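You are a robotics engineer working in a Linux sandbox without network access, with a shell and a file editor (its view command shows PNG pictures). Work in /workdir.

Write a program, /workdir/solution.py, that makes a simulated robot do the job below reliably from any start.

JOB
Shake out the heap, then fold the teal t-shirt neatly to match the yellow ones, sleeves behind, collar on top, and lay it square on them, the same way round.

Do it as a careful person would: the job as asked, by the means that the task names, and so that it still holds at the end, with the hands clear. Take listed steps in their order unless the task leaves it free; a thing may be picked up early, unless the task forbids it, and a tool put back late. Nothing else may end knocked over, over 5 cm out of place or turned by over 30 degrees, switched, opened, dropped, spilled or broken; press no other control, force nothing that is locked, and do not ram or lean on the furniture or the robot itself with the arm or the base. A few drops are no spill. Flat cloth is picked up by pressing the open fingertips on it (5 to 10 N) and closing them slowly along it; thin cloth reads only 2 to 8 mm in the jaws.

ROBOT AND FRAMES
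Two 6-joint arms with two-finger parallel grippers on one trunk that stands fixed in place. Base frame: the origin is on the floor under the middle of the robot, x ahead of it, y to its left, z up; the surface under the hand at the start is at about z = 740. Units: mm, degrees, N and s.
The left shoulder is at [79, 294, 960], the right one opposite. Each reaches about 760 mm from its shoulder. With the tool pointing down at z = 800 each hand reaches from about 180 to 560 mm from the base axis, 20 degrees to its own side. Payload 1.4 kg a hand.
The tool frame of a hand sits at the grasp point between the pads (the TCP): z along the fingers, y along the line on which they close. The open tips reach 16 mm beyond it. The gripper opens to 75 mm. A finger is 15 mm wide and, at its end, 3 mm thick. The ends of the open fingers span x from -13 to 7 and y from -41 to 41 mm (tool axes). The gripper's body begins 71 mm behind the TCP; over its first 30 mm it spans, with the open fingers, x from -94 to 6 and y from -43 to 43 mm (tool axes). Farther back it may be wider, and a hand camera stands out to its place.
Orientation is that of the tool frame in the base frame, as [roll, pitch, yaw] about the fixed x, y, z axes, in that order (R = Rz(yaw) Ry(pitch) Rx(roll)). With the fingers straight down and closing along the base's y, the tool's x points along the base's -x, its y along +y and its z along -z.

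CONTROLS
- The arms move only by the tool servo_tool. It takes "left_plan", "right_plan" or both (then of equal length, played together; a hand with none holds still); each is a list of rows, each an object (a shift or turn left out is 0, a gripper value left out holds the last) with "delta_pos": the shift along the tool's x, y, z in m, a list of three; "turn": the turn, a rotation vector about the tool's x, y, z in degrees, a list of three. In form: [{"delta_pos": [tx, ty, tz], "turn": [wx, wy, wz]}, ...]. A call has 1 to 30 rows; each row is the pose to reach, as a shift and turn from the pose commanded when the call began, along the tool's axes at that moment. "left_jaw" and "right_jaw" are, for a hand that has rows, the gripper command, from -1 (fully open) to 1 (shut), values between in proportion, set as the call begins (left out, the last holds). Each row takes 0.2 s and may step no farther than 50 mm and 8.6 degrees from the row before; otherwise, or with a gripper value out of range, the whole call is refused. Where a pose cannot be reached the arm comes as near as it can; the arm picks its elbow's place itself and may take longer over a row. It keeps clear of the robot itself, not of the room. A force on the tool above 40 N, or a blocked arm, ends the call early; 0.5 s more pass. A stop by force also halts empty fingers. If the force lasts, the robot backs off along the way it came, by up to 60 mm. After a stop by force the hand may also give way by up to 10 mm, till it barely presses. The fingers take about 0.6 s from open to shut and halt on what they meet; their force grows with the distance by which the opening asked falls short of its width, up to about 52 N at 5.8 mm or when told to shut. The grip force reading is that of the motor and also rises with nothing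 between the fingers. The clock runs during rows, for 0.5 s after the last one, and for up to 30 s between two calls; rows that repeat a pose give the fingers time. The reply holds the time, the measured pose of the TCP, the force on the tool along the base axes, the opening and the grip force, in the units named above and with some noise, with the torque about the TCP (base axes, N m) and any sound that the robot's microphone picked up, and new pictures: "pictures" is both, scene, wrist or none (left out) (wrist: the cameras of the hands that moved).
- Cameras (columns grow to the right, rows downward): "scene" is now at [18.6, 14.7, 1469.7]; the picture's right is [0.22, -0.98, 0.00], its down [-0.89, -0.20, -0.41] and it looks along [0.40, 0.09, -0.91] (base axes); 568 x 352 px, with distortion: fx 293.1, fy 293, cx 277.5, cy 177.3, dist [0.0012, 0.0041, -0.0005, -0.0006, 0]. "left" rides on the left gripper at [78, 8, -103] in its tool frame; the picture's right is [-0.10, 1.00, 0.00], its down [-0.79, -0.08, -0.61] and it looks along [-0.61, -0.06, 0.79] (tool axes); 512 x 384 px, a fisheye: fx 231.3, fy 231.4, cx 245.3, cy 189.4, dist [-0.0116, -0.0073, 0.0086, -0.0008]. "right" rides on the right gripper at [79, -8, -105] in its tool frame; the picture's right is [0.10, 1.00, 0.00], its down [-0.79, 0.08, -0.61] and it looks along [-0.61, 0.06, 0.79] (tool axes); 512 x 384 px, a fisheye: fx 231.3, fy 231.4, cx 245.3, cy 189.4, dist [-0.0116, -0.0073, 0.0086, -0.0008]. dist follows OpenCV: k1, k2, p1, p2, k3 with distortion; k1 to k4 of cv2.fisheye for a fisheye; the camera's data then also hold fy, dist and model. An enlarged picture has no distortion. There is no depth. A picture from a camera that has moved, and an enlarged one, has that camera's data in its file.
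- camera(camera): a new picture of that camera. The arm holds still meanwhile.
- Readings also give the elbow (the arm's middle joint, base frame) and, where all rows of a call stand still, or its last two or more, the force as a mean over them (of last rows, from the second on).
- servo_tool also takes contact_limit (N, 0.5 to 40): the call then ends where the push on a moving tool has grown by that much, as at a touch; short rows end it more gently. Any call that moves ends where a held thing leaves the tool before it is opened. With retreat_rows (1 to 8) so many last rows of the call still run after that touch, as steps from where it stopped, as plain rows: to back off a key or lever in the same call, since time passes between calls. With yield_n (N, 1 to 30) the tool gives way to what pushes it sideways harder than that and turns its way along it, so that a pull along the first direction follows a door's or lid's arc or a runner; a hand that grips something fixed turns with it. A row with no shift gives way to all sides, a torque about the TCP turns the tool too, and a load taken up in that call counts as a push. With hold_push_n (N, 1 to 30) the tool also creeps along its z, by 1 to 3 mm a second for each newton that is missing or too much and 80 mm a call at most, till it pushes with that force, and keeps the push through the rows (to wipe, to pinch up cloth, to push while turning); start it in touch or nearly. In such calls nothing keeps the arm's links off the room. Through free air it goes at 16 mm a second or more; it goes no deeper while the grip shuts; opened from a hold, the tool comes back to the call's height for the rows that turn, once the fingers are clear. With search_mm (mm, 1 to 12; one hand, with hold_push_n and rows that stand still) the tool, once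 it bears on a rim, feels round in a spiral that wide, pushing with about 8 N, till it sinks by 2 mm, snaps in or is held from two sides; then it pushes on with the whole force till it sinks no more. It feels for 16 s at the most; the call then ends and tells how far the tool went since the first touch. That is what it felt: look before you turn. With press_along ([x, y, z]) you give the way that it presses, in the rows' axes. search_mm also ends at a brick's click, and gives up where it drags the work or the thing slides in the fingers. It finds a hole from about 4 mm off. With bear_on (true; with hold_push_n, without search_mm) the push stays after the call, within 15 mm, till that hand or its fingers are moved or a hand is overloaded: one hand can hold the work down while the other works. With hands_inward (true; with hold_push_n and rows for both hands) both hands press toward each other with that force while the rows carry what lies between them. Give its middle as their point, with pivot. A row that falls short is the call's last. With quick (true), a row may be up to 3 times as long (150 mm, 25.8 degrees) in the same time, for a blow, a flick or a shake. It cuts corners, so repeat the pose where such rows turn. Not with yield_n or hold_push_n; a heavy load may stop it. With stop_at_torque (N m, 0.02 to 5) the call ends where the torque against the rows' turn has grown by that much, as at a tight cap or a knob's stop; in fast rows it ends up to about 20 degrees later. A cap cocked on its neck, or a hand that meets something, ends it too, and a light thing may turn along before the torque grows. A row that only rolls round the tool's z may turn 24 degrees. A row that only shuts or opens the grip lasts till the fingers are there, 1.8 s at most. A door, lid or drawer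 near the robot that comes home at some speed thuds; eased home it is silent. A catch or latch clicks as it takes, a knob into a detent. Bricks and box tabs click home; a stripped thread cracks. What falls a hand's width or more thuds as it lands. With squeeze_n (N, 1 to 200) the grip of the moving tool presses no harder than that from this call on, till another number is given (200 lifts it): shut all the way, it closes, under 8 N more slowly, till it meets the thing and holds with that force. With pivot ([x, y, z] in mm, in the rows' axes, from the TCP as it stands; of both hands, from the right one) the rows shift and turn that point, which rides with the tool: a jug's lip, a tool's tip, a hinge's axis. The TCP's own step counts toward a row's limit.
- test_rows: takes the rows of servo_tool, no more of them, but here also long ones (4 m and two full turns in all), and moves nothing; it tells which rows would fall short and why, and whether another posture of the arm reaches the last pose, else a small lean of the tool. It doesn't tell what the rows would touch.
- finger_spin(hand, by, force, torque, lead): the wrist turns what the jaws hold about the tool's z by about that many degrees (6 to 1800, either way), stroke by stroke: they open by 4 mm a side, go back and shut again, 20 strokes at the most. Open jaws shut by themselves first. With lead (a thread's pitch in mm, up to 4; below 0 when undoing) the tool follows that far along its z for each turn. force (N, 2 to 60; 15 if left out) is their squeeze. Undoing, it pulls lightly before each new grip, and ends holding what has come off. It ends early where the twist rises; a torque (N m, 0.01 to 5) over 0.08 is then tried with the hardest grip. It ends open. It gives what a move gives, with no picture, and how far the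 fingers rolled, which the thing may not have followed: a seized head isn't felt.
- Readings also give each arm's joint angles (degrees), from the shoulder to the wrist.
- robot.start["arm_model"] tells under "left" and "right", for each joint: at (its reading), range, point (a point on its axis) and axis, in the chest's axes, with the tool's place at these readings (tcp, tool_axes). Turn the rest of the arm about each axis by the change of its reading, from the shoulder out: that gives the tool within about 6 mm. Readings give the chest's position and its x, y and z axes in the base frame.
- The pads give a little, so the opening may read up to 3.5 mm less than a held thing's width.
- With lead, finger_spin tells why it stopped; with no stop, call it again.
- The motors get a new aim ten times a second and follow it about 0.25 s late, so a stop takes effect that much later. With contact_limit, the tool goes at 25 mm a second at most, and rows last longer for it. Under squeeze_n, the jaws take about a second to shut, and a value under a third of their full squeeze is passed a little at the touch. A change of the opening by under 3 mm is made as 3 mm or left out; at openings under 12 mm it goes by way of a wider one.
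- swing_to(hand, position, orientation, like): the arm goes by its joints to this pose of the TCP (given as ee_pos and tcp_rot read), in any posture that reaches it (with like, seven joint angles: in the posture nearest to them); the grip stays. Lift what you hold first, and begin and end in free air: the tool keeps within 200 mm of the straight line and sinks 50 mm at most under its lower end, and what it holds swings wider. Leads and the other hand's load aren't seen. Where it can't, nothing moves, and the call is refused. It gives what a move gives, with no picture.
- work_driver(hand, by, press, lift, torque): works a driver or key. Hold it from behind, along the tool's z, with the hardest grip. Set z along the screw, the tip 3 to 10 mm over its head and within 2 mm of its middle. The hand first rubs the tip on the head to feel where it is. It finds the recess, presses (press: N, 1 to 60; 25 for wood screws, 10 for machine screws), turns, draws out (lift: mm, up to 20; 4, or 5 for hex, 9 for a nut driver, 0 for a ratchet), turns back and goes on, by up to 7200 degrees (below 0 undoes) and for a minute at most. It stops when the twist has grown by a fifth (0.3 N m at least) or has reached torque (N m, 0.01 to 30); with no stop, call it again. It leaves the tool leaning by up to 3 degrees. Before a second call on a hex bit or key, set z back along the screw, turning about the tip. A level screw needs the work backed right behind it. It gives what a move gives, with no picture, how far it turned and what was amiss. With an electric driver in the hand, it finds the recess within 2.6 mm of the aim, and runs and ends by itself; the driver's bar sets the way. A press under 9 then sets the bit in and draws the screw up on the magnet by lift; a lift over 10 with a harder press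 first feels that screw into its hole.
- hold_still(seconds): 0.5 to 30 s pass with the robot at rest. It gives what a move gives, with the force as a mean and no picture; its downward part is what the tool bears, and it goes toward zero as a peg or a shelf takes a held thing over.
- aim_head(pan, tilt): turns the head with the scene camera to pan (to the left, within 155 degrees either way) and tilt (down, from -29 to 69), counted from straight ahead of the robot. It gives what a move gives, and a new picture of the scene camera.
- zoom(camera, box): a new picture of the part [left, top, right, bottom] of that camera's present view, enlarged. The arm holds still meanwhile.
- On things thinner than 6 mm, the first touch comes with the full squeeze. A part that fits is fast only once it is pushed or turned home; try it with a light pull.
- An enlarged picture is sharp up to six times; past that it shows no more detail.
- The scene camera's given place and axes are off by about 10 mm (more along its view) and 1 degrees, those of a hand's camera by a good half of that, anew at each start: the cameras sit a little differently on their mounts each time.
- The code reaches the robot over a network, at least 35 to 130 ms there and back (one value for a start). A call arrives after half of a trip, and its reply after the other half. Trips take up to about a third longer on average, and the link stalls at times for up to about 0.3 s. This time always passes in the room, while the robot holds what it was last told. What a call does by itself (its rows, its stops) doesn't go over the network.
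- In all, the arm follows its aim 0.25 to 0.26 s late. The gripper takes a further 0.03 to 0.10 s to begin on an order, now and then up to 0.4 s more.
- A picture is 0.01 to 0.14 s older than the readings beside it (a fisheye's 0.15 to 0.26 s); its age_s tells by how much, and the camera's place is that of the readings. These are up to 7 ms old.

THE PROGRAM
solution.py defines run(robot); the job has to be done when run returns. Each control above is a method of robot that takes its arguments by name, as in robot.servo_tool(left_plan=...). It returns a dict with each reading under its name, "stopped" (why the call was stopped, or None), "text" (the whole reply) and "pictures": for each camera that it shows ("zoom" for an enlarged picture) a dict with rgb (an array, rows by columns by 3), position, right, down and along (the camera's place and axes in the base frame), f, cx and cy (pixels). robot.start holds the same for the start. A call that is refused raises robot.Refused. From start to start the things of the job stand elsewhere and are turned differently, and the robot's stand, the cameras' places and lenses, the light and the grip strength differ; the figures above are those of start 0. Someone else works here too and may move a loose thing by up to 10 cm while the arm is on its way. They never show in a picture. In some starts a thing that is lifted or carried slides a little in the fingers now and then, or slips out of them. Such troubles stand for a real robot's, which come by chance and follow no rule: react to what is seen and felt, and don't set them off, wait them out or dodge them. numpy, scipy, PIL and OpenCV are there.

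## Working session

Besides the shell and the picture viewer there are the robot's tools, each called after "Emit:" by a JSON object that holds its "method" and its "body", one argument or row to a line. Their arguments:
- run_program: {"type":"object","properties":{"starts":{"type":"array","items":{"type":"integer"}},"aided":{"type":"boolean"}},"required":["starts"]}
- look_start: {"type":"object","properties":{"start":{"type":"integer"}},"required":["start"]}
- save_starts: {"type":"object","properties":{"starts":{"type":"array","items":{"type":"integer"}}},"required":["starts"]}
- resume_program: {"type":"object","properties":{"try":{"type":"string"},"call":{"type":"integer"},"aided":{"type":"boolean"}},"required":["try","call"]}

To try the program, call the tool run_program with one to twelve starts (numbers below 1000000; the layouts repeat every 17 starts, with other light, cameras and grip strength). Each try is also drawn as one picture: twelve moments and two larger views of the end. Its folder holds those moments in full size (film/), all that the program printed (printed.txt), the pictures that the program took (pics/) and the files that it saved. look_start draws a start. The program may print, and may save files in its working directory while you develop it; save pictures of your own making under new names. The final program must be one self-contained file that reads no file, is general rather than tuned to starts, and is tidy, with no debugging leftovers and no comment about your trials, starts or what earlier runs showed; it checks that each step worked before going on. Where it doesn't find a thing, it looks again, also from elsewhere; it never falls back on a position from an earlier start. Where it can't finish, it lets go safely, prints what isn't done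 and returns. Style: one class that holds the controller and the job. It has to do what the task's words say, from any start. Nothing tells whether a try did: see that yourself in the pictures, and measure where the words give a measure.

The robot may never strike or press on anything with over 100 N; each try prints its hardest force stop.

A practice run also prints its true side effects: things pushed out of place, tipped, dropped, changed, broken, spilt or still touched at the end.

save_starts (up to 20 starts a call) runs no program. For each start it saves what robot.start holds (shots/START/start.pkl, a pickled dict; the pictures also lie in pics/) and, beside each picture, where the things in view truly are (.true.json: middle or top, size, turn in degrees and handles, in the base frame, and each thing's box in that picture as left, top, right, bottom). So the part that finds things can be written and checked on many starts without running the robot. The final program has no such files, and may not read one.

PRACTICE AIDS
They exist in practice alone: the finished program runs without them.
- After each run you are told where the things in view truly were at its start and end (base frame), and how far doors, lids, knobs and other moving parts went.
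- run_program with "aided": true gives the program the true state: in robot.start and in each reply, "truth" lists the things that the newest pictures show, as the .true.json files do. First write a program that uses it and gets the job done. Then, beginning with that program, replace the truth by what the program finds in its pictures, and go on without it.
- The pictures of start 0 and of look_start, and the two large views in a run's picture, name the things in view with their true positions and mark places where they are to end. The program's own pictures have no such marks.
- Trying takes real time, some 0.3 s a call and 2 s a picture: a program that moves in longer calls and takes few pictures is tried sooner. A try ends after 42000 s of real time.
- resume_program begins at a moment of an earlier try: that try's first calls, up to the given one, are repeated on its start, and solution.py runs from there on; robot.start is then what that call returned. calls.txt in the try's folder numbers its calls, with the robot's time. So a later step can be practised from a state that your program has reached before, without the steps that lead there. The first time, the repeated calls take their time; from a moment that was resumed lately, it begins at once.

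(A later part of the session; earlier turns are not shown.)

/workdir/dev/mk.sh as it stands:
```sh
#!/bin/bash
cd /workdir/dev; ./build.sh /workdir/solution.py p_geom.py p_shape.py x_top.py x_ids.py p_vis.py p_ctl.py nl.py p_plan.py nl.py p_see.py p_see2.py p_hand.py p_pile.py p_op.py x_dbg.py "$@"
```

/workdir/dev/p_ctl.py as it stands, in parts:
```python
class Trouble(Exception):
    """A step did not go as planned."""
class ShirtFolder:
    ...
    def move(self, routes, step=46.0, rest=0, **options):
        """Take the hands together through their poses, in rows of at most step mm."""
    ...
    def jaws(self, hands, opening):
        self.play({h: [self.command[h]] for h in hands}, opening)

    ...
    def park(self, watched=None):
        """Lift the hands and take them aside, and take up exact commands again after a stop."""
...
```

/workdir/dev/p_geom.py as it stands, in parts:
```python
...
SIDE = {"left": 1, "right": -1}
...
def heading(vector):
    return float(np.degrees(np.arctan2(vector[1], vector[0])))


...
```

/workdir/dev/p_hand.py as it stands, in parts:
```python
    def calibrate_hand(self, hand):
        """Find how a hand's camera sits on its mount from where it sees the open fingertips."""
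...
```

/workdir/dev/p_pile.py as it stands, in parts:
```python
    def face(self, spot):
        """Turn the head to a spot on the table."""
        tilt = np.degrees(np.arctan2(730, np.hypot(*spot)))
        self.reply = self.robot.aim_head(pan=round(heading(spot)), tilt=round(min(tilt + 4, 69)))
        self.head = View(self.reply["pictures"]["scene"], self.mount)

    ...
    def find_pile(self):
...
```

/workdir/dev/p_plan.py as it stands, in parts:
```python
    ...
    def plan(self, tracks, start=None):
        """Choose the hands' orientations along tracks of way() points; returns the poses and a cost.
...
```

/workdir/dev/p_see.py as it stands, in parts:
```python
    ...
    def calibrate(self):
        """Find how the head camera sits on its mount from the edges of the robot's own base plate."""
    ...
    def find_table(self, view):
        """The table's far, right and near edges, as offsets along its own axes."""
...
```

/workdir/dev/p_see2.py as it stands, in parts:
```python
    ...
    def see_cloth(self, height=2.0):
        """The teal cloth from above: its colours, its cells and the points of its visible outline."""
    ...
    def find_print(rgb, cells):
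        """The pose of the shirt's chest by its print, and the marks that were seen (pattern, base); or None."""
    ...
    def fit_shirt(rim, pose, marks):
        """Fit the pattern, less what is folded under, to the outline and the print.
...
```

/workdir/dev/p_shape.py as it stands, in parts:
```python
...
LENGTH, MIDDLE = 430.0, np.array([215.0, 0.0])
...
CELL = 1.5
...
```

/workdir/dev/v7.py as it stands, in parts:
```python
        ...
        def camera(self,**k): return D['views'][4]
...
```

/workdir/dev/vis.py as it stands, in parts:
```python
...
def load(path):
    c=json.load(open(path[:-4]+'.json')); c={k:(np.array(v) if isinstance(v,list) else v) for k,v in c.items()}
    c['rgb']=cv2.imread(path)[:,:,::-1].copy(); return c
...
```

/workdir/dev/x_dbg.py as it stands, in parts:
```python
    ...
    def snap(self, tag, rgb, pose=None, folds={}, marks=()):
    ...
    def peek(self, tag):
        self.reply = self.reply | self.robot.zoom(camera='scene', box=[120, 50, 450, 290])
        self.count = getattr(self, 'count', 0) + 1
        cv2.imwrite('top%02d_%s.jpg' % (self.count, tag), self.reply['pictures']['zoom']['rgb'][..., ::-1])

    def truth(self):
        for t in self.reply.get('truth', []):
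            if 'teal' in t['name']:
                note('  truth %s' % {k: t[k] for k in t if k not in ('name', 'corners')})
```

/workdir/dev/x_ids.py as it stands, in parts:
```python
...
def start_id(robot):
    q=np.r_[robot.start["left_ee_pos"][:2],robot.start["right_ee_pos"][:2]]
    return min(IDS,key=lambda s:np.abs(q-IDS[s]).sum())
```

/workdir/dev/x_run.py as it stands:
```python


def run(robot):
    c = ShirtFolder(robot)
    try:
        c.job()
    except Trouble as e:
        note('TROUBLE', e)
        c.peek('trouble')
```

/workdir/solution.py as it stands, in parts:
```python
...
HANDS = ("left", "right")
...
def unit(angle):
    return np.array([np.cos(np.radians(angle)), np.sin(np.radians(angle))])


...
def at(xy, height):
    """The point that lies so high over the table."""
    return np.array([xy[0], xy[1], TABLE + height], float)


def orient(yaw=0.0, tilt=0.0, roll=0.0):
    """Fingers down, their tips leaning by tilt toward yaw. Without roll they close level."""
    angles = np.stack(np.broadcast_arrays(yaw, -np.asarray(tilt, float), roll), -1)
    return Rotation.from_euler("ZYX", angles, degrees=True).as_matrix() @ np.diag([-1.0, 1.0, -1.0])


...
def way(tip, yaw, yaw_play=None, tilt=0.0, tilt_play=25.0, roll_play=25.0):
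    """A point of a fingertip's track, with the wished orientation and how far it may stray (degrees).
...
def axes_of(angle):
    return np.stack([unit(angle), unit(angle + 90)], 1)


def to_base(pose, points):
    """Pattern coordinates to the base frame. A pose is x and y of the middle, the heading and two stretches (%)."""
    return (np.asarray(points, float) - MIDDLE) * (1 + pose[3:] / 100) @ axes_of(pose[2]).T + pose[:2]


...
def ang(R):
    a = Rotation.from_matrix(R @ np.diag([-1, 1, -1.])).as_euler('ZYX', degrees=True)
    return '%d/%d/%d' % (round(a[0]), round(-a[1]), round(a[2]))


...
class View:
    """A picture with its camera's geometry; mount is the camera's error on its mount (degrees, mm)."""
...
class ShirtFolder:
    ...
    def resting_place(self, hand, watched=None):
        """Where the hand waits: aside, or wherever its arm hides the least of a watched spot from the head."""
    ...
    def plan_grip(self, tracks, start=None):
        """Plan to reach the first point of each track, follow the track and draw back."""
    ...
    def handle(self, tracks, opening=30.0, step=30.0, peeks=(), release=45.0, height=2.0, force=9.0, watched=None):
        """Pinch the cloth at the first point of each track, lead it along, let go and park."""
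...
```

```bash
cd /workdir/dev; cat > off.py <<'E'
import pickle
exec(open('/workdir/solution.py').read())
note=lambda *a:print(*a)
def fake(s=0,angle=0,far=700):
    class Rb: start=pickle.load(open(f'/workdir/shots/{s}/start.pkl','rb'))
    c=ShirtFolder(Rb()); c.head=View(Rb.start['pictures']['scene'])
    c.command={h:(c.resting_place(h),orient(0,15)) for h in HANDS}
    c.table_axes=axes_of(angle); c.table_far=far; c.table_near=far-520; c.table_right=-200
    c.handle=lambda tr,**k:show(c,tr)
    return c
def show(c,tr,full=True):
    P=c.plan_grip(tr)
    print('cost',round(P[1]))
    if full:
        for h in P[0]: print('   ',h[0],' '.join('%s'%(ang(r)) for p,r in P[0][h][3:-3]), P[0][h][3][0].round(),P[0][h][-4][0].round())
    return P[1]
E
cat > x_b1.py <<'E'

    def flip_fold(self, pose, side, goal, top=350, us=(30, 395), width=88, travel=350, peeks=()):
        """goal: the pose face down; the pinched crease ends on its -side"""
        tracks = {}
        end, ahead = to_base(goal, (212, -side * width)), -side * unit(goal[2] + 90)
        first = to_base(pose, (212, side * width))
        start = end - travel * ahead
        path = [(first, pose[2], 70), (first, pose[2], 160), ((first + start) / 2, (pose[2] + goal[2]) / 2, 260), (start, goal[2], top)]
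        path += [(end - d * travel * ahead, goal[2], z * top) for d, z in ((0.85, 0.9), (0.62, 0.68), (0.4, 0.45), (0.2, 0.22), (0.06, 0.08), (0, 0.02))]
        for hand, u, st in (('right', us[0], -4), ('left', us[1], 4)):
            tracks[hand] = [way(at(to_base(pose, (u, side * width)), 0), pose[2], 6, roll_play=1)]
            tracks[hand] += [way(at(c + (u + st - 212) * unit(a), z), a, 12, roll_play=40 if z > 20 else 12) for c, a, z in path]
        self.handle(tracks, peeks=peeks, release=35)

    def fold_over(self, pose, side, grips, width=88, ridge=0, rise=0.7, peeks=(), slack=4):
        tracks = {}
        for hand, (u, v) in grips.items():
            r = v - width
            tracks[hand] = [way(at(to_base(pose, (u, side * v)), 0), pose[2] + ridge, 20, roll_play=1)]
            for a in (30, 60, 90, 120, 150, 180):
                c, s = unit(a)
                tracks[hand].append(way(at(to_base(pose, (u, side * (width + r * c + slack * a / 180))), rise * r * s + 10 * a / 180), pose[2] + ridge, 25, roll_play=30 if a < 180 else 12))
        self.handle(tracks, peeks=peeks, release=35)

    def half_over(self, pose, grips, ridge=90, rise=0.5, crease=215, peeks=(), opening=30):
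        tracks = {}
        for hand, (u, v) in grips.items():
            r = u - crease
            tracks[hand] = [way(at(to_base(pose, (u, v)), 1), pose[2] + ridge, 20, roll_play=1)]
            for a in (30, 60, 90, 120, 150, 180):
                c, s = unit(a)
                tracks[hand].append(way(at(to_base(pose, (crease + r * c, v)), rise * r * s + 18 * a / 180), pose[2] + ridge, 25, roll_play=35 if a < 180 else 25))
        self.handle(tracks, peeks=peeks, release=35, opening=opening, height=5)

    def drag(self, pose, goal, grips, height=10, n=6, ridge=0):
        tracks = {}
        for hand, uv in grips.items():
            track = []
            for s in np.linspace(0, 1, n + 1):
                p = pose + (goal - pose) * s
                p[3:] = pose[3:]
                h = 0 if s == 0 else 3 if s == 1 else height
                track.append(way(at(to_base(p, uv), h), p[2] + ridge, roll_play=1 if s == 0 else 20))
            tracks[hand] = track
        self.handle(tracks)
E
./mk.sh x_b1.py x_run.py
cat > o1.py <<'E'
exec(open('off.py').read())
c=fake()
P=lambda x,y,a:np.array([x,y,a,0,0.])
pose=P(410,35,72)
for a in (75,90):
  for x in (340,370):
    print('N',a,x); c.flip_fold(pose,-1,P(x,35,a))
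    for ridge in (0,90): c.fold_over(P(x,35,a),-1,{'right':(20,146),'left':(340,225)},ridge=ridge)
  for x in (440,470):
    print('F',a,x); c.flip_fold(pose,1,P(x,35,a),travel=330)
    for ridge in (0,90): c.fold_over(P(x,35,a),1,{'right':(20,146),'left':(340,225)},ridge=ridge)
E
python3 o1.py
```

```text
N 75 340
cost 33
    r 72/5/0 72/5/0 72/5/-10 74/10/-20 75/15/-30 75/10/-20 75/5/-10 75/5/0 75/5/0 75/5/0 75/5/10 [ 437. -168.  740.] [ 206. -125.  747.]
    l 72/0/0 72/0/-10 72/0/-20 74/0/-30 75/0/-50 75/0/-40 75/0/-30 75/0/-20 75/0/-10 75/0/0 75/0/0 [549. 179. 740.] [303. 236. 747.]
cost 29
    r 65/0/0 75/0/0 75/0/0 75/0/0 75/0/0 75/0/0 75/0/0 [ 431. -191.  740.] [ 322. -162.  750.]
    l 45/35/0 55/20/-10 65/10/0 75/5/0 75/5/0 75/5/0 75/5/0 [590.  98. 740.] [329. 167. 750.]
cost 7
    r -15/0/0 -15/0/0 -15/0/0 -15/0/0 -15/0/0 -15/0/0 -15/0/0 [ 431. -191.  740.] [ 322. -162.  750.]
    l -15/20/0 -15/20/0 -15/10/0 -15/5/0 -15/5/0 -15/5/0 -15/5/0 [590.  98. 740.] [329. 167. 750.]
N 75 370
cost 35
    r 72/5/0 72/5/-10 72/5/-20 74/5/-30 75/5/-40 75/0/-30 75/0/-20 75/0/-10 75/0/0 75/0/0 75/0/0 [ 437. -168.  740.] [ 236. -125.  747.]
    l 72/0/0 72/0/-10 72/0/-20 74/0/-30 75/-5/-50 75/0/-40 75/0/-30 75/0/-20 75/0/-10 75/0/0 75/0/0 [549. 179. 740.] [333. 236. 747.]
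cost 36
    r 65/0/0 75/0/0 75/0/0 75/0/0 75/0/0 75/0/0 75/0/0 [ 461. -191.  740.] [ 352. -162.  750.]
    l 35/40/0 45/25/-10 55/15/-10 65/10/0 65/5/0 65/5/0 65/5/0 [620.  98. 740.] [359. 167. 750.]
cost 10
    r -15/0/0 -15/0/0 -15/0/0 -15/0/0 -15/0/0 -15/0/0 -15/0/0 [ 461. -191.  740.] [ 352. -162.  750.]
    l -15/30/0 -15/25/0 -15/15/0 -15/10/0 -15/5/0 -15/5/0 -15/5/0 [620.  98. 740.] [359. 167. 750.]
F 75 440
cost 25
    r 72/5/0 72/5/0 72/10/0 73/15/0 75/25/0 75/20/0 75/10/0 75/5/0 75/5/0 75/5/0 75/5/0 [ 269. -114.  740.] [ 476. -170.  747.]
    l 72/5/0 72/5/0 72/5/-10 74/5/-20 75/5/-30 75/5/-20 75/5/-10 75/5/-10 75/5/-10 75/5/-10 75/5/-10 [382. 233. 740.] [573. 190. 747.]
cost 14
    r 65/0/0 75/0/0 75/0/0 75/0/0 75/0/0 75/0/0 75/0/0 [ 249. -116.  740.] [ 357. -145.  750.]
    l 65/0/0 75/0/0 75/0/0 75/0/0 75/0/0 75/0/0 75/0/0 [255. 214. 740.] [516. 144. 750.]
cost 5
    r -15/-15/0 -15/-10/0 -15/-5/0 -15/0/0 -15/0/0 -15/0/0 -15/0/0 [ 249. -116.  740.] [ 357. -145.  750.]
    l -15/-10/0 -15/-5/0 -15/0/0 -15/0/0 -15/0/0 -15/0/0 -15/5/0 [255. 214. 740.] [516. 144. 750.]
F 75 470
cost 25
    r 72/5/0 72/5/0 72/10/0 73/15/0 75/25/0 75/20/0 75/10/0 75/5/0 75/5/0 75/5/0 75/5/0 [ 269. -114.  740.] [ 506. -170.  747.]
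    l 72/0/0 72/0/0 72/0/-10 74/0/-20 75/0/-30 75/0/-20 75/0/-10 75/0/-10 75/0/-10 75/0/-10 75/5/-10 [382. 233. 740.] [603. 190. 747.]
cost 15
    r 65/0/0 75/0/0 75/0/0 75/0/0 75/0/0 75/0/0 75/0/0 [ 279. -116.  740.] [ 387. -145.  750.]
    l 65/0/0 75/0/0 75/0/0 75/0/0 75/0/0 75/0/0 75/0/0 [285. 214. 740.] [546. 144. 750.]
cost 3
    r -15/0/0 -15/0/0 -15/0/0 -15/0/0 -15/0/0 -15/0/0 -15/0/0 [ 279. -116.  740.] [ 387. -145.  750.]
    l -15/5/0 -15/5/0 -15/5/0 -15/5/0 -15/5/0 -15/10/0 -15/10/0 [285. 214. 740.] [546. 144. 750.]
N 90 340
cost 32
    r 72/5/0 72/5/-10 72/5/-20 81/10/-30 90/15/-40 90/10/-30 90/5/-20 90/5/-10 90/5/0 90/5/0 90/5/0 [ 437. -168.  740.] [ 252. -154.  747.]
    l 72/0/0 72/0/-10 72/0/-20 81/0/-30 90/0/-40 90/0/-30 90/0/-20 90/0/-10 90/0/0 90/0/0 90/0/0 [549. 179. 740.] [252. 219. 747.]
cost 21
    r -80/0/0 -90/0/0 -90/0/0 -90/0/0 -90/0/0 -90/0/0 -90/0/0 [ 486. -160.  740.] [ 374. -160.  750.]
    l -80/15/0 -80/10/0 -80/5/0 -80/5/0 -80/5/0 -80/5/0 -80/5/0 [565. 160. 740.] [295. 160. 750.]
cost 3
    r 0/0/0 0/0/0 0/0/0 0/0/0 0/0/0 0/0/0 0/0/0 [ 486. -160.  740.] [ 374. -160.  750.]
    l 0/15/0 0/10/0 0/5/0 0/5/0 0/5/0 0/5/0 0/5/0 [565. 160. 740.] [295. 160. 750.]
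N 90 370
cost 35
    r 72/0/0 72/0/-10 72/0/-20 81/0/-30 90/0/-50 90/0/-40 90/0/-30 90/0/-20 90/0/-10 90/0/0 90/0/0 [ 437. -168.  740.] [ 282. -154.  747.]
    l 72/0/0 72/0/-10 72/0/-20 81/-5/-30 90/-10/-40 90/-5/-30 90/0/-20 90/0/-10 90/0/0 90/0/0 90/0/0 [549. 179. 740.] [282. 219. 747.]
cost 26
    r -80/0/0 -90/0/0 -90/0/0 -90/0/0 -90/0/0 -90/0/0 -90/0/0 [ 516. -160.  740.] [ 404. -160.  750.]
    l -70/25/0 -70/20/0 -80/10/0 -80/5/0 -80/5/0 -80/5/0 -80/5/0 [595. 160. 740.] [325. 160. 750.]
cost 5
    r 0/0/0 0/0/0 0/0/0 0/0/0 0/0/0 0/0/0 0/0/0 [ 516. -160.  740.] [ 404. -160.  750.]
    l 0/20/0 0/15/0 0/10/0 0/5/0 0/5/0 0/5/0 0/5/0 [595. 160. 740.] [325. 160. 750.]
F 90 440
cost 30
    r 72/5/0 72/5/0 72/5/0 81/10/-10 90/20/-20 90/10/-20 90/5/-10 90/5/0 90/5/0 90/5/0 90/5/0 [ 269. -114.  740.] [ 528. -154.  747.]
    l 72/0/0 72/0/-10 72/0/-20 81/0/-30 80/-5/-40 90/-5/-30 90/0/-20 90/0/-10 90/0/0 90/0/0 90/0/0 [382. 233. 740.] [528. 219. 747.]
cost 20
    r -80/0/0 -80/0/0 -80/0/0 -80/0/0 -80/0/0 -80/0/0 -80/0/0 [ 294. -160.  740.] [ 406. -160.  750.]
    l 80/-10/0 80/-5/0 80/-5/0 90/-5/0 90/0/0 90/0/0 90/0/0 [215. 160. 740.] [485. 160. 750.]
cost 6
    r 0/0/0 0/0/0 0/0/0 0/0/0 0/0/0 0/0/0 0/0/0 [ 294. -160.  740.] [ 406. -160.  750.]
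    l 0/-25/0 0/-15/0 0/-10/0 0/-5/0 0/0/0 0/0/0 0/0/0 [215. 160. 740.] [485. 160. 750.]
F 90 470
cost 27
    r 72/5/0 72/5/0 72/5/0 81/10/-10 90/15/-20 90/10/-20 90/5/-10 90/5/-10 90/5/-10 90/5/-10 90/5/-10 [ 269. -114.  740.] [ 558. -154.  747.]
    l 72/0/0 72/0/0 72/0/-10 81/-5/-20 90/-10/-30 90/-5/-20 90/0/-10 90/0/0 90/0/0 90/0/0 90/0/0 [382. 233. 740.] [558. 219. 747.]
cost 19
    r -80/0/0 -80/0/0 -80/0/0 -90/0/0 -90/0/0 -90/0/0 -90/0/0 [ 324. -160.  740.] [ 436. -160.  750.]
    l 80/0/0 80/0/0 80/0/0 90/0/0 90/0/0 90/0/0 90/0/0 [245. 160. 740.] [515. 160. 750.]
cost 3
    r 0/0/0 0/0/0 0/0/0 0/0/0 0/0/0 0/0/0 0/0/0 [ 324. -160.  740.] [ 436. -160.  750.]
    l 0/-15/0 0/-10/0 0/-5/0 0/0/0 0/0/0 0/0/0 0/0/0 [245. 160. 740.] [515. 160. 750.]
```

```bash
cd /workdir/dev; cat > o2.py <<'E'
exec(open('off.py').read())
c=fake()
P=lambda x,y,a:np.array([x,y,a,0,0.])
for a in (90,110,130,150,180,200):
  for x,y in ((400,0),(420,0),(400,60),(420,60)):
    for ridge in (90,0,45):
      out=[]
      for sw in (1,-1):
        got=[]
        c.handle=lambda tr,**k:got.append(c.plan_grip(tr))
        c.half_over(P(x,y,a),{'left':(400,-70*sw),'right':(400,70*sw)},ridge=ridge)
        out.append(got[0])
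      b=min(out,key=lambda o:o[1])
      if b[1]<60: print(a,x,y,ridge,[round(o[1]) for o in out],{h[0]:[ang(b[0][h][i][1]) for i in (3,6,-4)] for h in b[0]})
E
time python3 o2.py
```

```text
90 400 0 90 [28, 47] {'l': ['0/-5/0', '0/5/-20', '0/20/-30'], 'r': ['0/30/0', '0/20/20', '0/20/10']}
90 400 0 0 [39, 43] {'l': ['-80/5/0', '-80/15/0', '-80/35/10'], 'r': ['80/20/0', '90/5/-10', '90/0/-20']}
90 400 0 45 [27, 62] {'l': ['-45/0/0', '-45/15/0', '-45/35/0'], 'r': ['-55/-10/0', '-55/-5/10', '-55/-5/10']}
90 420 0 90 [31, 44] {'l': ['0/0/0', '0/5/-20', '0/25/-30'], 'r': ['0/35/0', '0/20/20', '0/5/20']}
90 420 0 0 [41, 48] {'l': ['80/0/0', '70/0/-10', '60/0/-30'], 'r': ['80/20/0', '90/5/-10', '90/5/-20']}
90 420 0 45 [32, 73] {'l': ['-35/-5/0', '-45/15/0', '-45/40/0'], 'r': ['-55/-20/0', '-55/-5/10', '-55/-5/10']}
90 400 60 90 [34, 86] {'l': ['0/5/0', '0/5/-10', '0/15/-20'], 'r': ['20/40/0', '10/35/10', '10/20/20']}
90 400 60 0 [36, 86] {'l': ['-80/5/0', '-90/5/0', '-90/25/10'], 'r': ['80/30/0', '90/10/-10', '90/5/-10']}
90 400 60 45 [47, 114] {'l': ['-45/5/0', '-45/10/0', '-45/25/0'], 'r': ['105/35/0', '125/10/-10', '115/5/-10']}
90 420 60 90 [34, 130] {'l': ['0/0/0', '0/5/-20', '-10/20/-20'], 'r': ['20/40/0', '0/20/20', '0/15/10']}
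90 420 60 0 [41, 126] {'l': ['-80/5/0', '-90/10/0', '-90/20/20'], 'r': ['80/35/0', '90/10/-10', '90/0/-20']}
90 420 60 45 [51, 153] {'l': ['-45/5/0', '-45/10/0', '-45/30/0'], 'r': ['105/40/0', '125/10/-10', '115/0/-10']}
110 400 0 90 [30, 59] {'l': ['10/-25/0', '10/0/-20', '10/25/-30'], 'r': ['40/5/0', '10/10/10', '10/10/0']}
110 400 0 0 [30, 46] {'l': ['-60/5/0', '-60/15/0', '-60/40/10'], 'r': ['-50/0/0', '-70/-5/0', '-70/0/0']}
110 400 0 45 [18, 49] {'l': ['-25/0/0', '-25/15/-10', '-25/40/-10'], 'r': ['-25/0/0', '-25/0/10', '-25/0/10']}
110 420 0 90 [27, 52] {'l': ['20/-20/0', '20/-5/-20', '30/5/-40'], 'r': ['20/10/0', '20/25/10', '20/10/10']}
110 420 0 0 [31, 51] {'l': ['-60/0/0', '-70/15/0', '-70/40/20'], 'r': ['-50/0/0', '-70/0/0', '-70/0/0']}
110 420 0 45 [22, 200] {'l': ['-25/5/0', '-25/15/-10', '-25/45/-10'], 'r': ['-25/5/0', '-25/0/10', '-25/0/0']}
110 400 60 90 [40, 63] {'l': ['10/5/0', '10/5/0', '10/20/-20'], 'r': ['40/35/0', '20/35/20', '20/15/10']}
110 400 60 0 [29, 61] {'l': ['-60/-5/0', '-70/10/0', '-70/30/10'], 'r': ['-50/-5/0', '-60/0/10', '-70/0/0']}
110 400 60 45 [22, 105] {'l': ['-25/-5/0', '-25/10/0', '-25/30/-10'], 'r': ['-45/-15/0', '-25/0/10', '-25/0/10']}
110 420 60 90 [36, 96] {'l': ['20/0/0', '20/0/-10', '30/5/-30'], 'r': ['30/35/0', '20/30/20', '20/15/20']}
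110 420 60 0 [33, 77] {'l': ['-50/-10/0', '-70/5/0', '-70/30/20'], 'r': ['-50/-15/0', '-60/-5/10', '-70/0/10']}
110 420 60 45 [28, 145] {'l': ['-15/5/0', '-25/10/0', '-25/35/-10'], 'r': ['-45/-25/0', '-35/-5/10', '-35/0/0']}
130 400 0 90 [48, 272] {'l': ['40/-10/0', '40/0/-10', '40/15/-30'], 'r': ['80/30/0', '40/30/20', '40/10/10']}
130 400 0 0 [21, 36] {'l': ['-50/0/0', '-50/15/0', '-50/40/0'], 'r': ['-50/-15/0', '-50/0/0', '-50/0/0']}
130 400 0 45 [24, 59] {'l': ['5/-20/0', '-5/10/0', '-5/35/-20'], 'r': ['-15/-20/0', '-5/0/10', '-5/0/0']}
130 420 0 90 [41, 117] {'l': ['30/-10/0', '40/0/-10', '40/10/-40'], 'r': ['60/25/0', '40/30/20', '40/10/0']}
130 420 0 0 [22, 39] {'l': ['-40/0/0', '-40/15/0', '-40/45/0'], 'r': ['-50/-5/0', '-50/0/0', '-50/0/0']}
130 420 0 45 [22, 68] {'l': ['-5/-5/0', '-5/15/0', '-5/40/-20'], 'r': ['-25/-10/0', '-5/0/10', '-5/0/0']}
130 400 60 90 [39, 104] {'l': ['40/-25/0', '40/-5/-10', '40/5/-30'], 'r': ['70/5/0', '30/10/30', '30/5/10']}
130 400 60 0 [18, 84] {'l': ['-50/0/0', '-50/10/0', '-50/30/10'], 'r': ['-50/-15/0', '-50/-5/0', '-50/0/0']}
130 400 60 45 [19, 88] {'l': ['5/-20/0', '-5/5/0', '-5/30/-10'], 'r': ['-15/-20/0', '-5/0/10', '-5/0/10']}
130 420 60 90 [32, 168] {'l': ['40/-15/0', '40/-5/-10', '40/10/-30'], 'r': ['60/25/0', '40/30/10', '40/10/10']}
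130 420 60 0 [19, 80] {'l': ['-50/5/0', '-50/10/0', '-50/35/10'], 'r': ['-50/-10/0', '-50/-5/0', '-50/0/0']}
130 420 60 45 [17, 174] {'l': ['-5/-5/0', '-5/10/0', '-5/35/-10'], 'r': ['-25/-10/0', '-15/0/10', '-15/0/0']}
150 400 0 90 [41, 225] {'l': ['60/-20/0', '60/-5/-10', '60/0/-30'], 'r': ['20/-25/0', '40/0/20', '50/10/10']}
150 400 0 0 [19, 81] {'l': ['-30/5/0', '-30/10/0', '-30/35/0'], 'r': ['-30/-25/0', '-30/-10/0', '-30/0/0']}
150 400 0 45 [20, 82] {'l': ['15/-5/0', '15/5/0', '15/25/-20'], 'r': ['-5/-25/0', '15/0/10', '15/5/0']}
150 420 0 90 [40, 259] {'l': ['50/-15/0', '60/0/-10', '60/5/-30'], 'r': ['80/20/0', '60/30/20', '50/15/10']}
150 420 0 0 [20, 64] {'l': ['-30/5/0', '-30/15/0', '-30/40/0'], 'r': ['-40/-15/0', '-30/-5/0', '-30/10/0']}
150 420 0 45 [21, 142] {'l': ['15/-5/0', '15/5/-10', '25/20/-30'], 'r': ['-5/-20/0', '15/0/0', '15/10/0']}
150 400 60 90 [45, 269] {'l': ['60/-25/0', '60/-10/0', '60/0/-20'], 'r': ['20/-25/0', '30/-5/20', '40/15/20']}
150 400 60 0 [15, 117] {'l': ['-30/5/0', '-30/10/0', '-30/30/0'], 'r': ['-30/-25/0', '-30/-5/0', '-30/10/0']}
150 400 60 45 [18, 95] {'l': ['15/0/0', '15/5/0', '15/25/-10'], 'r': ['-5/-25/0', '15/-5/10', '15/10/10']}
150 420 60 90 [37, 278] {'l': ['60/-25/0', '60/-10/0', '60/-5/-30'], 'r': ['80/10/0', '60/20/0', '60/25/0']}
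150 420 60 0 [16, 96] {'l': ['-30/5/0', '-30/10/0', '-30/35/0'], 'r': ['-30/-20/0', '-30/0/0', '-30/5/10']}
150 420 60 45 [18, 95] {'l': ['15/0/0', '15/5/0', '15/25/-20'], 'r': ['-5/-20/0', '15/0/10', '15/15/0']}
180 400 0 90 [42, 146] {'l': ['70/-15/0', '80/-10/0', '80/-10/-10'], 'r': ['-70/-20/0', '-70/-5/20', '-70/15/20']}
180 400 0 0 [24, 304] {'l': ['0/-25/0', '0/0/0', '0/20/-10'], 'r': ['-10/-25/0', '0/0/10', '0/20/10']}
180 400 0 45 [23, 91] {'l': ['45/-25/0', '45/-5/0', '45/0/-20'], 'r': ['35/-20/0', '35/5/0', '35/25/0']}
180 420 0 90 [38, 216] {'l': ['-90/10/0', '-90/10/0', '-90/15/20'], 'r': ['-70/-20/0', '-80/-20/0', '-90/-20/10']}
180 420 0 0 [20, 296] {'l': ['10/-15/0', '0/5/0', '0/25/-10'], 'r': ['-10/-15/0', '0/5/10', '0/25/10']}
180 420 0 45 [22, 211] {'l': ['45/-10/0', '45/0/0', '45/10/-20'], 'r': ['65/5/0', '45/10/0', '45/30/0']}
180 400 60 90 [42, 89] {'l': ['80/-15/0', '90/-10/0', '90/-10/-10'], 'r': ['-60/-20/0', '-70/-5/20', '-70/10/20']}
180 400 60 0 [22, 278] {'l': ['0/-25/0', '0/0/0', '0/20/0'], 'r': ['-10/-25/0', '0/0/10', '0/25/10']}
180 400 60 45 [23, 63] {'l': ['45/-25/0', '45/-5/0', '45/10/-10'], 'r': ['35/-20/0', '35/5/0', '35/30/0']}
180 420 60 90 [37, 90] {'l': ['80/-10/0', '90/-10/0', '90/-10/-10'], 'r': ['90/25/0', '90/20/0', '90/25/-20']}
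180 420 60 0 [20, 293] {'l': ['10/-15/0', '0/5/0', '0/25/0'], 'r': ['-10/-15/0', '0/5/10', '0/30/10']}
180 420 60 45 [22, 69] {'l': ['45/-15/0', '45/0/0', '45/0/-20'], 'r': ['55/-5/0', '45/10/0', '45/35/0']}
200 400 0 90 [44, 279] {'l': ['-20/-30/0', '-60/0/0', '-60/10/0'], 'r': ['-60/-10/0', '-60/-5/30', '-60/0/30']}
200 400 0 0 [20, 149] {'l': ['30/-25/0', '20/0/0', '20/10/0'], 'r': ['20/-10/0', '20/5/10', '20/30/10']}
200 400 0 45 [25, 122] {'l': ['55/-25/0', '65/-5/0', '65/0/-10'], 'r': ['65/5/0', '65/5/0', '65/25/-20']}
200 420 0 90 [36, 90] {'l': ['-80/15/0', '-70/5/0', '-70/10/10'], 'r': ['-60/-15/0', '-70/-25/10', '-80/-25/20']}
200 420 0 0 [21, 113] {'l': ['30/-20/0', '20/0/0', '20/10/-10'], 'r': ['20/-5/0', '20/10/10', '20/35/10']}
200 420 0 45 [25, 54] {'l': ['55/-15/0', '65/-5/0', '65/0/-10'], 'r': ['65/10/0', '65/10/0', '65/30/-20']}
200 400 60 90 [40, 98] {'l': ['-30/-30/0', '-60/-5/0', '-60/5/0'], 'r': ['-60/-15/0', '-60/-5/30', '-60/0/30']}
200 400 60 0 [24, 134] {'l': ['30/-25/0', '20/-5/0', '20/10/0'], 'r': ['20/-10/0', '20/10/10', '20/40/10']}
200 400 60 45 [28, 55] {'l': ['65/-20/0', '65/0/0', '65/0/0'], 'r': ['55/5/0', '65/10/0', '65/40/-10']}
200 420 60 90 [41, 90] {'l': ['-80/10/0', '-70/5/0', '-70/5/10'], 'r': ['-50/-20/0', '-50/-20/20', '-50/0/40']}
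200 420 60 0 [25, 118] {'l': ['30/-20/0', '20/0/0', '20/15/0'], 'r': ['20/-5/0', '20/15/0', '20/45/0']}
200 420 60 45 [29, 55] {'l': ['65/-10/0', '65/0/0', '65/0/-10'], 'r': ['65/10/0', '65/15/0', '65/40/-20']}
real	3m41.079s
user	6m5.020s
sys	0m13.384s
```

```bash
cd /workdir/dev; cat > x_b2.py <<'E'

    def look(self, tag, prior=None, height=2.0):
        rgb, cells, rim = self.see_cloth(height)
        found = self.find_print(rgb, cells)
        if found is None:
            if prior is None:
                self.snap(tag, rgb)
                raise Trouble('no print')
            found = prior, (np.zeros((0, 2)), np.zeros((0, 2)))
        pose, folds, gaps = self.fit_shirt(rim, *found)
        note('LOOK', tag, pose, folds, 'gaps', np.abs(gaps).mean().round(1), gaps.min().round(), gaps.max().round(), 'area', round(cells.sum() * CELL**2), 'prior', prior)
        self.truth()
        self.snap(tag, rgb, pose, folds)
        return pose, folds

    def setup(self):
        if self.reply['time'] > 1:
            self.adrift.update(HANDS)
            self.park()
            self.move(self.plan({h: [way((310, 330 * SIDE[h], 980), 0, 20), way((330, 150 * SIDE[h], 980), 0, 5)] for h in HANDS})[0], opening=75, rest=2, pictures='wrist')
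        for h in HANDS:
            if h not in self.reply['pictures']:
                self.jaws([h], 75)
                self.reply = self.reply | self.robot.camera(camera=h)
            self.calibrate_hand(h)
        self.park()
        self.head = self.calibrate()
        self.find_table(self.head)

    @staticmethod
    def centred(pose, folds):
        mid = (folds[1] - folds[-1]) / 2
        a, b = to_base(pose, [[0, mid[0]], [LENGTH, mid[1]]])
        return np.r_[(a + b) / 2, heading(b - a), pose[3:]], (folds[1] + folds[-1]) / 2

    def transfer(self, pose, folds, pile, lift=75, inset=14, opening=44, peeks=()):
        strip, half = self.centred(pose, folds)
        u = (folds[0].mean() + 435) / 2
        w = half[0] + (half[1] - half[0]) * u / LENGTH - inset
        first = to_base(strip, (u, w))
        a0, a1 = unit(strip[2] + 90), unit(pile[2] + 90)
        last = pile[:2] - 10 * unit(pile[2]) + w * a1
        p0, p1 = first - 150 * a0, last - 150 * a1 - 120 * a1
        d = np.linalg.norm(p1 - p0)
        track = [way(at(first, 1), strip[2], 8, roll_play=1), way(at(first + 5 * a0, 20), strip[2], 10)]
        pts = []
        for s in np.linspace(0, 1, 7)[1:]:
            p = (2 * s**3 - 3 * s**2 + 1) * p0 + (s**3 - 2 * s**2 + s) * d * a0 + (3 * s**2 - 2 * s**3) * p1 + (s**3 - s**2) * d * a1
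            t = (6 * s**2 - 6 * s) * (p0 - p1) + (3 * s**2 - 4 * s + 1) * d * a0 + (3 * s**2 - 2 * s) * d * a1
            pts.append((p + 150 * t / np.linalg.norm(t), heading(t) - 90))
        for p, a in pts:
            togo = np.linalg.norm(last - p)
            track.append(way(at(p, np.interp(togo, [210, 300], [lift + 20, 25])), a, 10))
        track += [way(at(last - d * a1, z), pile[2], 10, roll_play=25 if d else 8) for d, z in ((60, lift + 10), (20, 65), (0, 48))]
        self.handle({'left': track}, peeks=peeks, opening=opening, height=10, release=45, watched=pile[:2])

    def job(self):
        sid = start_id(self.robot)
        P = lambda x, y, a: np.array([x, y, a, 0, 0.])
        near, ridge, hridge = {0: (1, 0, 90), 9: (1, 90, 0), 15: (0, 0, 90), 2: (0, 90, 0), 3: (1, 0, 45), 7: (0, 0, 45), 1: (1, 90, 90), 5: (0, 90, 90)}[sid]
        self.setup()
        pose, _ = self.look('start')
        self.drag(pose, P(410, 35 + (50 if sid == 7 else 0), 72), {'left': (375, 150), 'right': (45, -125)})
        pose, _ = self.look('turned')
        side = -1 if near else 1
        goal = P(355, 40, 85) if near else P(455, 40, 80)
        self.flip_fold(pose, side, goal, peeks=(4,), travel=350 if near else 330)
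        pose, folds = self.look('flipped', goal)
        self.fold_over(pose, side, {'right': (20, 146), 'left': (340, 225)}, ridge=ridge, peeks=(3,))
        pose, folds = self.look('strip', pose)
        pose, _ = self.centred(pose, folds)
        goal = P(415, 30, 180)
        self.drag(pose, goal, {'left': (395, 0), 'right': (70, 0)}, ridge=45)
        pose, folds = self.look('along', goal, 5)
        pose, half = self.centred(pose, folds)
        self.half_over(pose, {'left': (400, 18 - half[1]), 'right': (400, half[1] - 18)}, ridge=hridge, peeks=(3, 5))
        pose, folds = self.look('bundle', None, 10)
        pile = self.find_pile()
        self.face((400, 150))
        pose, folds = self.look('bundle', None, 10)
        self.transfer(pose, folds, pile, peeks=(6, 8))
        self.face(pile[:2])
        self.look('placed', None, 45)
E
sed -i 's/box=\[120, 50, 450, 290\]/box=[100, 40, 460, 290]/' x_dbg.py
./mk.sh x_b1.py x_b2.py x_run.py
cat > o3.py <<'E'
exec(open('off.py').read())
c=fake()
P=lambda x,y,a:np.array([x,y,a,0,0.])
for x in (355,455):
  for r in (0,45,90):
    c.drag(P(x,40,85), P(415,30,180), {'left': (395, 0), 'right': (70, 0)}, ridge=r)
for pile in ((441,492,33),(499,355,-22),(379,601,6),(530,452,2),(245,500,20),(307,538,46)):
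    c.transfer(P(415,30,0),{1:np.array([88,88.]),-1:np.array([88,88.]),0:np.array([215,215.])},np.array(pile,float))
E
python3 o3.py
```

```text
cost 11
    l -15/0/0 1/0/0 17/0/0 32/0/0 48/-5/0 54/-5/0 60/-5/0 [371. 219. 740.] [235.  30. 743.]
    r -5/5/0 11/5/0 27/5/0 42/5/0 58/10/-10 74/15/-10 90/15/-20 [ 342. -104.  740.] [560.  30. 743.]
cost 11
    l -10/0/0 6/0/0 22/0/0 38/0/0 43/-5/0 49/-10/0 55/-5/0 [371. 219. 740.] [235.  30. 743.]
    r -10/5/0 6/5/0 22/5/0 38/5/0 53/10/-10 69/15/-10 85/15/-20 [ 342. -104.  740.] [560.  30. 743.]
cost 11
    l -15/0/0 1/0/0 17/0/0 32/0/0 48/-5/0 54/-5/0 60/-5/0 [371. 219. 740.] [235.  30. 743.]
    r -5/5/0 11/5/0 27/5/0 42/5/0 58/10/-10 74/15/-10 90/15/-20 [ 342. -104.  740.] [560.  30. 743.]
cost 11
    l -25/0/0 -9/0/0 7/0/0 23/0/0 38/0/0 54/0/0 60/-5/0 [471. 219. 740.] [235.  30. 743.]
    r -5/5/0 11/5/0 27/5/0 43/10/-10 48/15/-10 64/20/-10 70/25/-10 [ 442. -104.  740.] [560.  30. 743.]
cost 11
    l -30/0/0 -14/0/0 2/0/0 18/0/0 33/0/0 49/0/0 55/-5/0 [471. 219. 740.] [235.  30. 743.]
    r -10/5/0 6/5/0 22/5/0 38/10/-10 53/15/-10 59/20/-10 75/25/-10 [ 442. -104.  740.] [560.  30. 743.]
cost 11
    l -25/0/0 -9/0/0 7/0/0 22/0/0 38/0/0 54/0/0 60/-5/0 [471. 219. 740.] [235.  30. 743.]
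    r -5/5/0 11/5/0 27/5/0 42/10/-10 48/15/-10 64/20/-10 70/25/-10 [ 442. -104.  740.] [560.  30. 743.]
cost 3
    l 0/10/0 0/10/0 -9/10/0 -13/15/0 -11/15/0 -3/15/0 12/10/0 33/5/0 33/5/0 33/5/0 33/5/0 [525. 104. 741.] [392. 549. 788.]
cost 2
    l 0/10/0 0/10/0 26/5/0 39/0/0 41/0/0 34/0/0 13/0/0 -22/0/0 -22/0/0 -22/0/0 -22/0/0 [525. 104. 741.] [517. 427. 788.]
cost 2
    l 0/10/0 0/10/0 12/5/0 20/0/0 23/0/0 22/0/0 16/0/0 6/0/0 6/0/0 6/0/0 6/0/0 [525. 104. 741.] [361. 674. 788.]
cost 2
    l 0/10/0 0/10/0 -1/5/0 -1/5/0 -1/5/0 0/5/0 1/5/0 2/5/0 2/10/0 2/10/0 2/10/0 [525. 104. 741.] [517. 526. 788.]
cost 12
    l 0/10/0 0/10/0 22/5/0 36/0/0 42/0/0 41/0/0 34/-5/0 20/-10/0 20/-20/0 20/-35/0 20/-35/0 [525. 104. 741.] [210. 566. 788.]
cost 4
    l 0/10/0 0/10/0 -1/5/0 1/0/0 5/0/0 14/0/0 28/0/0 46/0/0 46/-5/0 46/-10/0 46/-15/0 [525. 104. 741.] [247. 582. 788.]
```

Emit:
{"method": "run_program", "body": {
  "starts": [0,9,15,2,3,7,1,5],
  "aided": true
}}

```text
start 0: the program ran to its end; ended at 127 s after 64 calls; force stops 0; side effects: tee is still touched; picture: runs/014_start0/film.png
truly, at the start (base frame, mm): teal t-shirt middle [461.0, 77.0, 742.0], its own corners (two of the hem, then the upper outer ends) [[220.0, 230.0, 742.0], [239.0, -102.0, 742.0], [589.0, -169.0, 743.0], [561.0, 335.0, 743.0]], the middle of its top edge [663.0, 88.0, 742.0], 100% lying open; folded yellow t-shirt middle [441.0, 492.0, 771.0], turned -57.0 degrees; folded yellow t-shirt middle [448.0, 497.0, 750.0], turned -60.0 degrees
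truly, at the end (base frame, mm): teal t-shirt middle [362.0, 12.0, 748.0], its own corners (two of the hem, then the upper outer ends) [[610.0, 28.0, 742.0], [536.0, -95.0, 756.0], [281.0, 76.0, 748.0], [298.0, -15.0, 766.0]], the middle of its top edge [203.0, 136.0, 743.0], 46% lying open; folded yellow t-shirt middle [441.0, 492.0, 771.0], turned -57.0 degrees

start 9: the program ran to its end; ended at 68 s after 31 calls; force stops 0; side effects: tee is still touched; picture: runs/014_start9/film.png
truly, at the start (base frame, mm): teal t-shirt middle [451.0, -39.0, 742.0], its own corners (two of the hem, then the upper outer ends) [[243.0, 156.0, 742.0], [200.0, -174.0, 742.0], [532.0, -304.0, 743.0], [598.0, 196.0, 743.0]], the middle of its top edge [652.0, -65.0, 742.0], 100% lying open; folded yellow t-shirt middle [499.0, 355.0, 771.0], turned -112.0 degrees; folded yellow t-shirt middle [508.0, 354.0, 750.0], turned -115.0 degrees
truly, at the end (base frame, mm): teal t-shirt middle [614.0, 19.0, 971.0], its own corners (two of the hem, then the upper outer ends) [[601.0, -226.0, 880.0], [613.0, -197.0, 1027.0], [649.0, 147.0, 933.0], [604.0, 100.0, 749.0]], the middle of its top edge [631.0, 211.0, 980.0], 14% lying open; folded yellow t-shirt middle [499.0, 355.0, 771.0], turned -112.0 degrees; folded yellow t-shirt middle [508.0, 354.0, 750.0], turned -115.0 degrees
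truly, parts that move: blender speed dial turns from 0 (shut) to 120 (open) degrees: 0 at the start, 0 to 0 on the way, 0 at the end

start 15: the program ran to its end; ended at 146 s after 76 calls; force stops 0; side effects: none; picture: runs/014_start15/film.png
truly, at the start (base frame, mm): teal t-shirt middle [464.0, 23.0, 742.0], its own corners (two of the hem, then the upper outer ends) [[255.0, 218.0, 742.0], [213.0, -113.0, 742.0], [546.0, -242.0, 743.0], [609.0, 259.0, 743.0]], the middle of its top edge [665.0, -3.0, 742.0], 100% lying open; folded yellow t-shirt middle [525.0, 418.0, 771.0], turned -89.0 degrees; folded yellow t-shirt middle [537.0, 426.0, 750.0], turned -91.0 degrees
truly, at the end (base frame, mm): teal t-shirt middle [521.0, 35.0, 757.0], its own corners (two of the hem, then the upper outer ends) [[628.0, 11.0, 748.0], [618.0, 5.0, 759.0], [513.0, 81.0, 749.0], [540.0, -14.0, 753.0]], the middle of its top edge [536.0, 19.0, 779.0], 22% lying open; folded yellow t-shirt middle [525.0, 418.0, 771.0], turned -89.0 degrees; tea towel middle [63.0, 673.0, 913.0], its own corners [[219.0, 546.0, 911.0], [218.0, 551.0, 913.0], [211.0, 550.0, 914.0], [206.0, 551.0, 916.0]], 27% lying open; folded yellow t-shirt middle [537.0, 426.0, 750.0], turned -91.0 degrees; blender speed dial middle [141.0, 887.0, 995.0], turned to 0.0 degrees (shut 0.0, open 120.0)
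truly, parts that move: blender speed dial turns from 0 (shut) to 120 (open) degrees: 0 at the start, 0 to 0 on the way, 0 at the end

start 2: the program ran to its end; ended at 144 s after 70 calls; force stops 0; side effects: none; picture: runs/014_start2/film.png
truly, at the start (base frame, mm): teal t-shirt middle [449.0, -44.0, 742.0], its own corners (two of the hem, then the upper outer ends) [[263.0, 172.0, 742.0], [184.0, -151.0, 742.0], [500.0, -317.0, 743.0], [620.0, 173.0, 743.0]], the middle of its top edge [646.0, -93.0, 742.0], 100% lying open; folded yellow t-shirt middle [455.0, 437.0, 771.0], turned -103.0 degrees; folded yellow t-shirt middle [466.0, 438.0, 750.0], turned -106.0 degrees
truly, at the end (base frame, mm): teal t-shirt middle [581.0, 15.0, 761.0], its own corners (two of the hem, then the upper outer ends) [[673.0, 18.0, 745.0], [621.0, -59.0, 754.0], [647.0, -14.0, 753.0], [606.0, -31.0, 758.0]], the middle of its top edge [580.0, 3.0, 780.0], 19% lying open; tea towel middle [154.0, 703.0, 913.0], its own corners [[286.0, 550.0, 911.0], [286.0, 555.0, 913.0], [279.0, 555.0, 914.0], [274.0, 557.0, 916.0]], 27% lying open; folded yellow t-shirt middle [455.0, 437.0, 771.0], turned -103.0 degrees; folded yellow t-shirt middle [466.0, 438.0, 750.0], turned -106.0 degrees
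truly, parts that move: blender speed dial turns from 0 (shut) to 120 (open) degrees: 0 at the start, 0 to 0 on the way, 0 at the end

start 3: the program ran to its end; ended at 149 s after 82 calls; force stops 0; side effects: none; picture: runs/014_start3/film.png
truly, at the start (base frame, mm): teal t-shirt middle [427.0, 3.0, 742.0], its own corners (two of the hem, then the upper outer ends) [[237.0, 215.0, 742.0], [165.0, -110.0, 742.0], [485.0, -268.0, 743.0], [594.0, 224.0, 743.0]], the middle of its top edge [625.0, -41.0, 742.0], 100% lying open; folded yellow t-shirt middle [530.0, 452.0, 771.0], turned -88.0 degrees; folded yellow t-shirt middle [542.0, 461.0, 750.0], turned -91.0 degrees
truly, at the end (base frame, mm): teal t-shirt middle [532.0, -63.0, 762.0], its own corners (two of the hem, then the upper outer ends) [[620.0, -8.0, 742.0], [527.0, -105.0, 746.0], [567.0, -67.0, 784.0], [534.0, -129.0, 741.0]], the middle of its top edge [506.0, -22.0, 787.0], 21% lying open; tea towel middle [122.0, 718.0, 913.0], its own corners [[258.0, 568.0, 911.0], [257.0, 573.0, 913.0], [251.0, 574.0, 914.0], [246.0, 575.0, 916.0]], 27% lying open; folded yellow t-shirt middle [530.0, 452.0, 771.0], turned -88.0 degrees; folded yellow t-shirt middle [542.0, 461.0, 750.0], turned -91.0 degrees
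truly, parts that move: blender speed dial turns from 0 (shut) to 120 (open) degrees: 0 at the start, 0 to 0 on the way, 0 at the end

start 7: the program ran to its end; ended at 161 s after 85 calls; force stops 0; side effects: tee is still touched; picture: runs/014_start7/film.png
truly, at the start (base frame, mm): teal t-shirt middle [480.0, 156.0, 742.0], its own corners (two of the hem, then the upper outer ends) [[244.0, 317.0, 742.0], [252.0, -16.0, 742.0], [600.0, -93.0, 743.0], [588.0, 411.0, 743.0]], the middle of its top edge [682.0, 161.0, 742.0], 100% lying open; folded yellow t-shirt middle [379.0, 601.0, 771.0], turned -84.0 degrees; folded yellow t-shirt middle [389.0, 606.0, 750.0], turned -87.0 degrees
truly, at the end (base frame, mm): teal t-shirt middle [418.0, 252.0, 758.0], its own corners (two of the hem, then the upper outer ends) [[378.0, 189.0, 747.0], [369.0, 219.0, 749.0], [451.0, 163.0, 750.0], [362.0, 229.0, 754.0]], the middle of its top edge [381.0, 221.0, 790.0], 18% lying open; folded yellow t-shirt middle [379.0, 601.0, 771.0], turned -84.0 degrees; folded yellow t-shirt middle [389.0, 606.0, 750.0], turned -87.0 degrees

start 1: the program ran to its end; ended at 52 s after 25 calls; force stops 0; side effects: tee is still touched; picture: runs/014_start1/film.png
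truly, at the start (base frame, mm): teal t-shirt middle [412.0, 133.0, 742.0], its own corners (two of the hem, then the upper outer ends) [[165.0, 276.0, 742.0], [197.0, -55.0, 742.0], [550.0, -108.0, 743.0], [502.0, 395.0, 743.0]], the middle of its top edge [614.0, 152.0, 742.0], 100% lying open; folded yellow t-shirt middle [306.0, 492.0, 771.0], turned -72.0 degrees; folded yellow t-shirt middle [315.0, 505.0, 750.0], turned -75.0 degrees
truly, at the end (base frame, mm): teal t-shirt middle [451.0, 81.0, 771.0], its own corners (two of the hem, then the upper outer ends) [[265.0, -99.0, 742.0], [489.0, -135.0, 745.0], [587.0, 199.0, 748.0], [315.0, 258.0, 742.0]], the middle of its top edge [543.0, 221.0, 814.0], 63% lying open; folded yellow t-shirt middle [306.0, 492.0, 771.0], turned -72.0 degrees; folded yellow t-shirt middle [315.0, 505.0, 750.0], turned -75.0 degrees

start 5: the program ran to its end; ended at 195 s after 106 calls; force stops 0; side effects: none; picture: runs/014_start5/film.png
truly, at the start (base frame, mm): teal t-shirt middle [427.0, 78.0, 742.0], its own corners (two of the hem, then the upper outer ends) [[221.0, 275.0, 742.0], [174.0, -54.0, 742.0], [505.0, -188.0, 743.0], [575.0, 312.0, 743.0]], the middle of its top edge [628.0, 50.0, 742.0], 100% lying open; folded yellow t-shirt middle [433.0, 500.0, 771.0], turned -110.0 degrees; folded yellow t-shirt middle [443.0, 500.0, 750.0], turned -113.0 degrees
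truly, at the end (base frame, mm): teal t-shirt middle [379.0, 437.0, 774.0], its own corners (two of the hem, then the upper outer ends) [[381.0, 292.0, 752.0], [300.0, 286.0, 749.0], [358.0, 407.0, 755.0], [423.0, 416.0, 779.0]], the middle of its top edge [490.0, 471.0, 784.0], 34% lying open; tea towel middle [23.0, 737.0, 913.0], its own corners [[181.0, 610.0, 911.0], [180.0, 615.0, 913.0], [173.0, 615.0, 914.0], [168.0, 615.0, 916.0]], 27% lying open; folded yellow t-shirt middle [452.0, 528.0, 771.0], turned -118.0 degrees; folded yellow t-shirt middle [448.0, 512.0, 750.0], turned -116.0 degrees; blender speed dial middle [100.0, 951.0, 995.0], turned to 0.0 degrees (shut 0.0, open 120.0)
truly, parts that move: blender speed dial turns from 0 (shut) to 120 (open) degrees: 0 at the start, 0 to 0 on the way, 0 at the end
```

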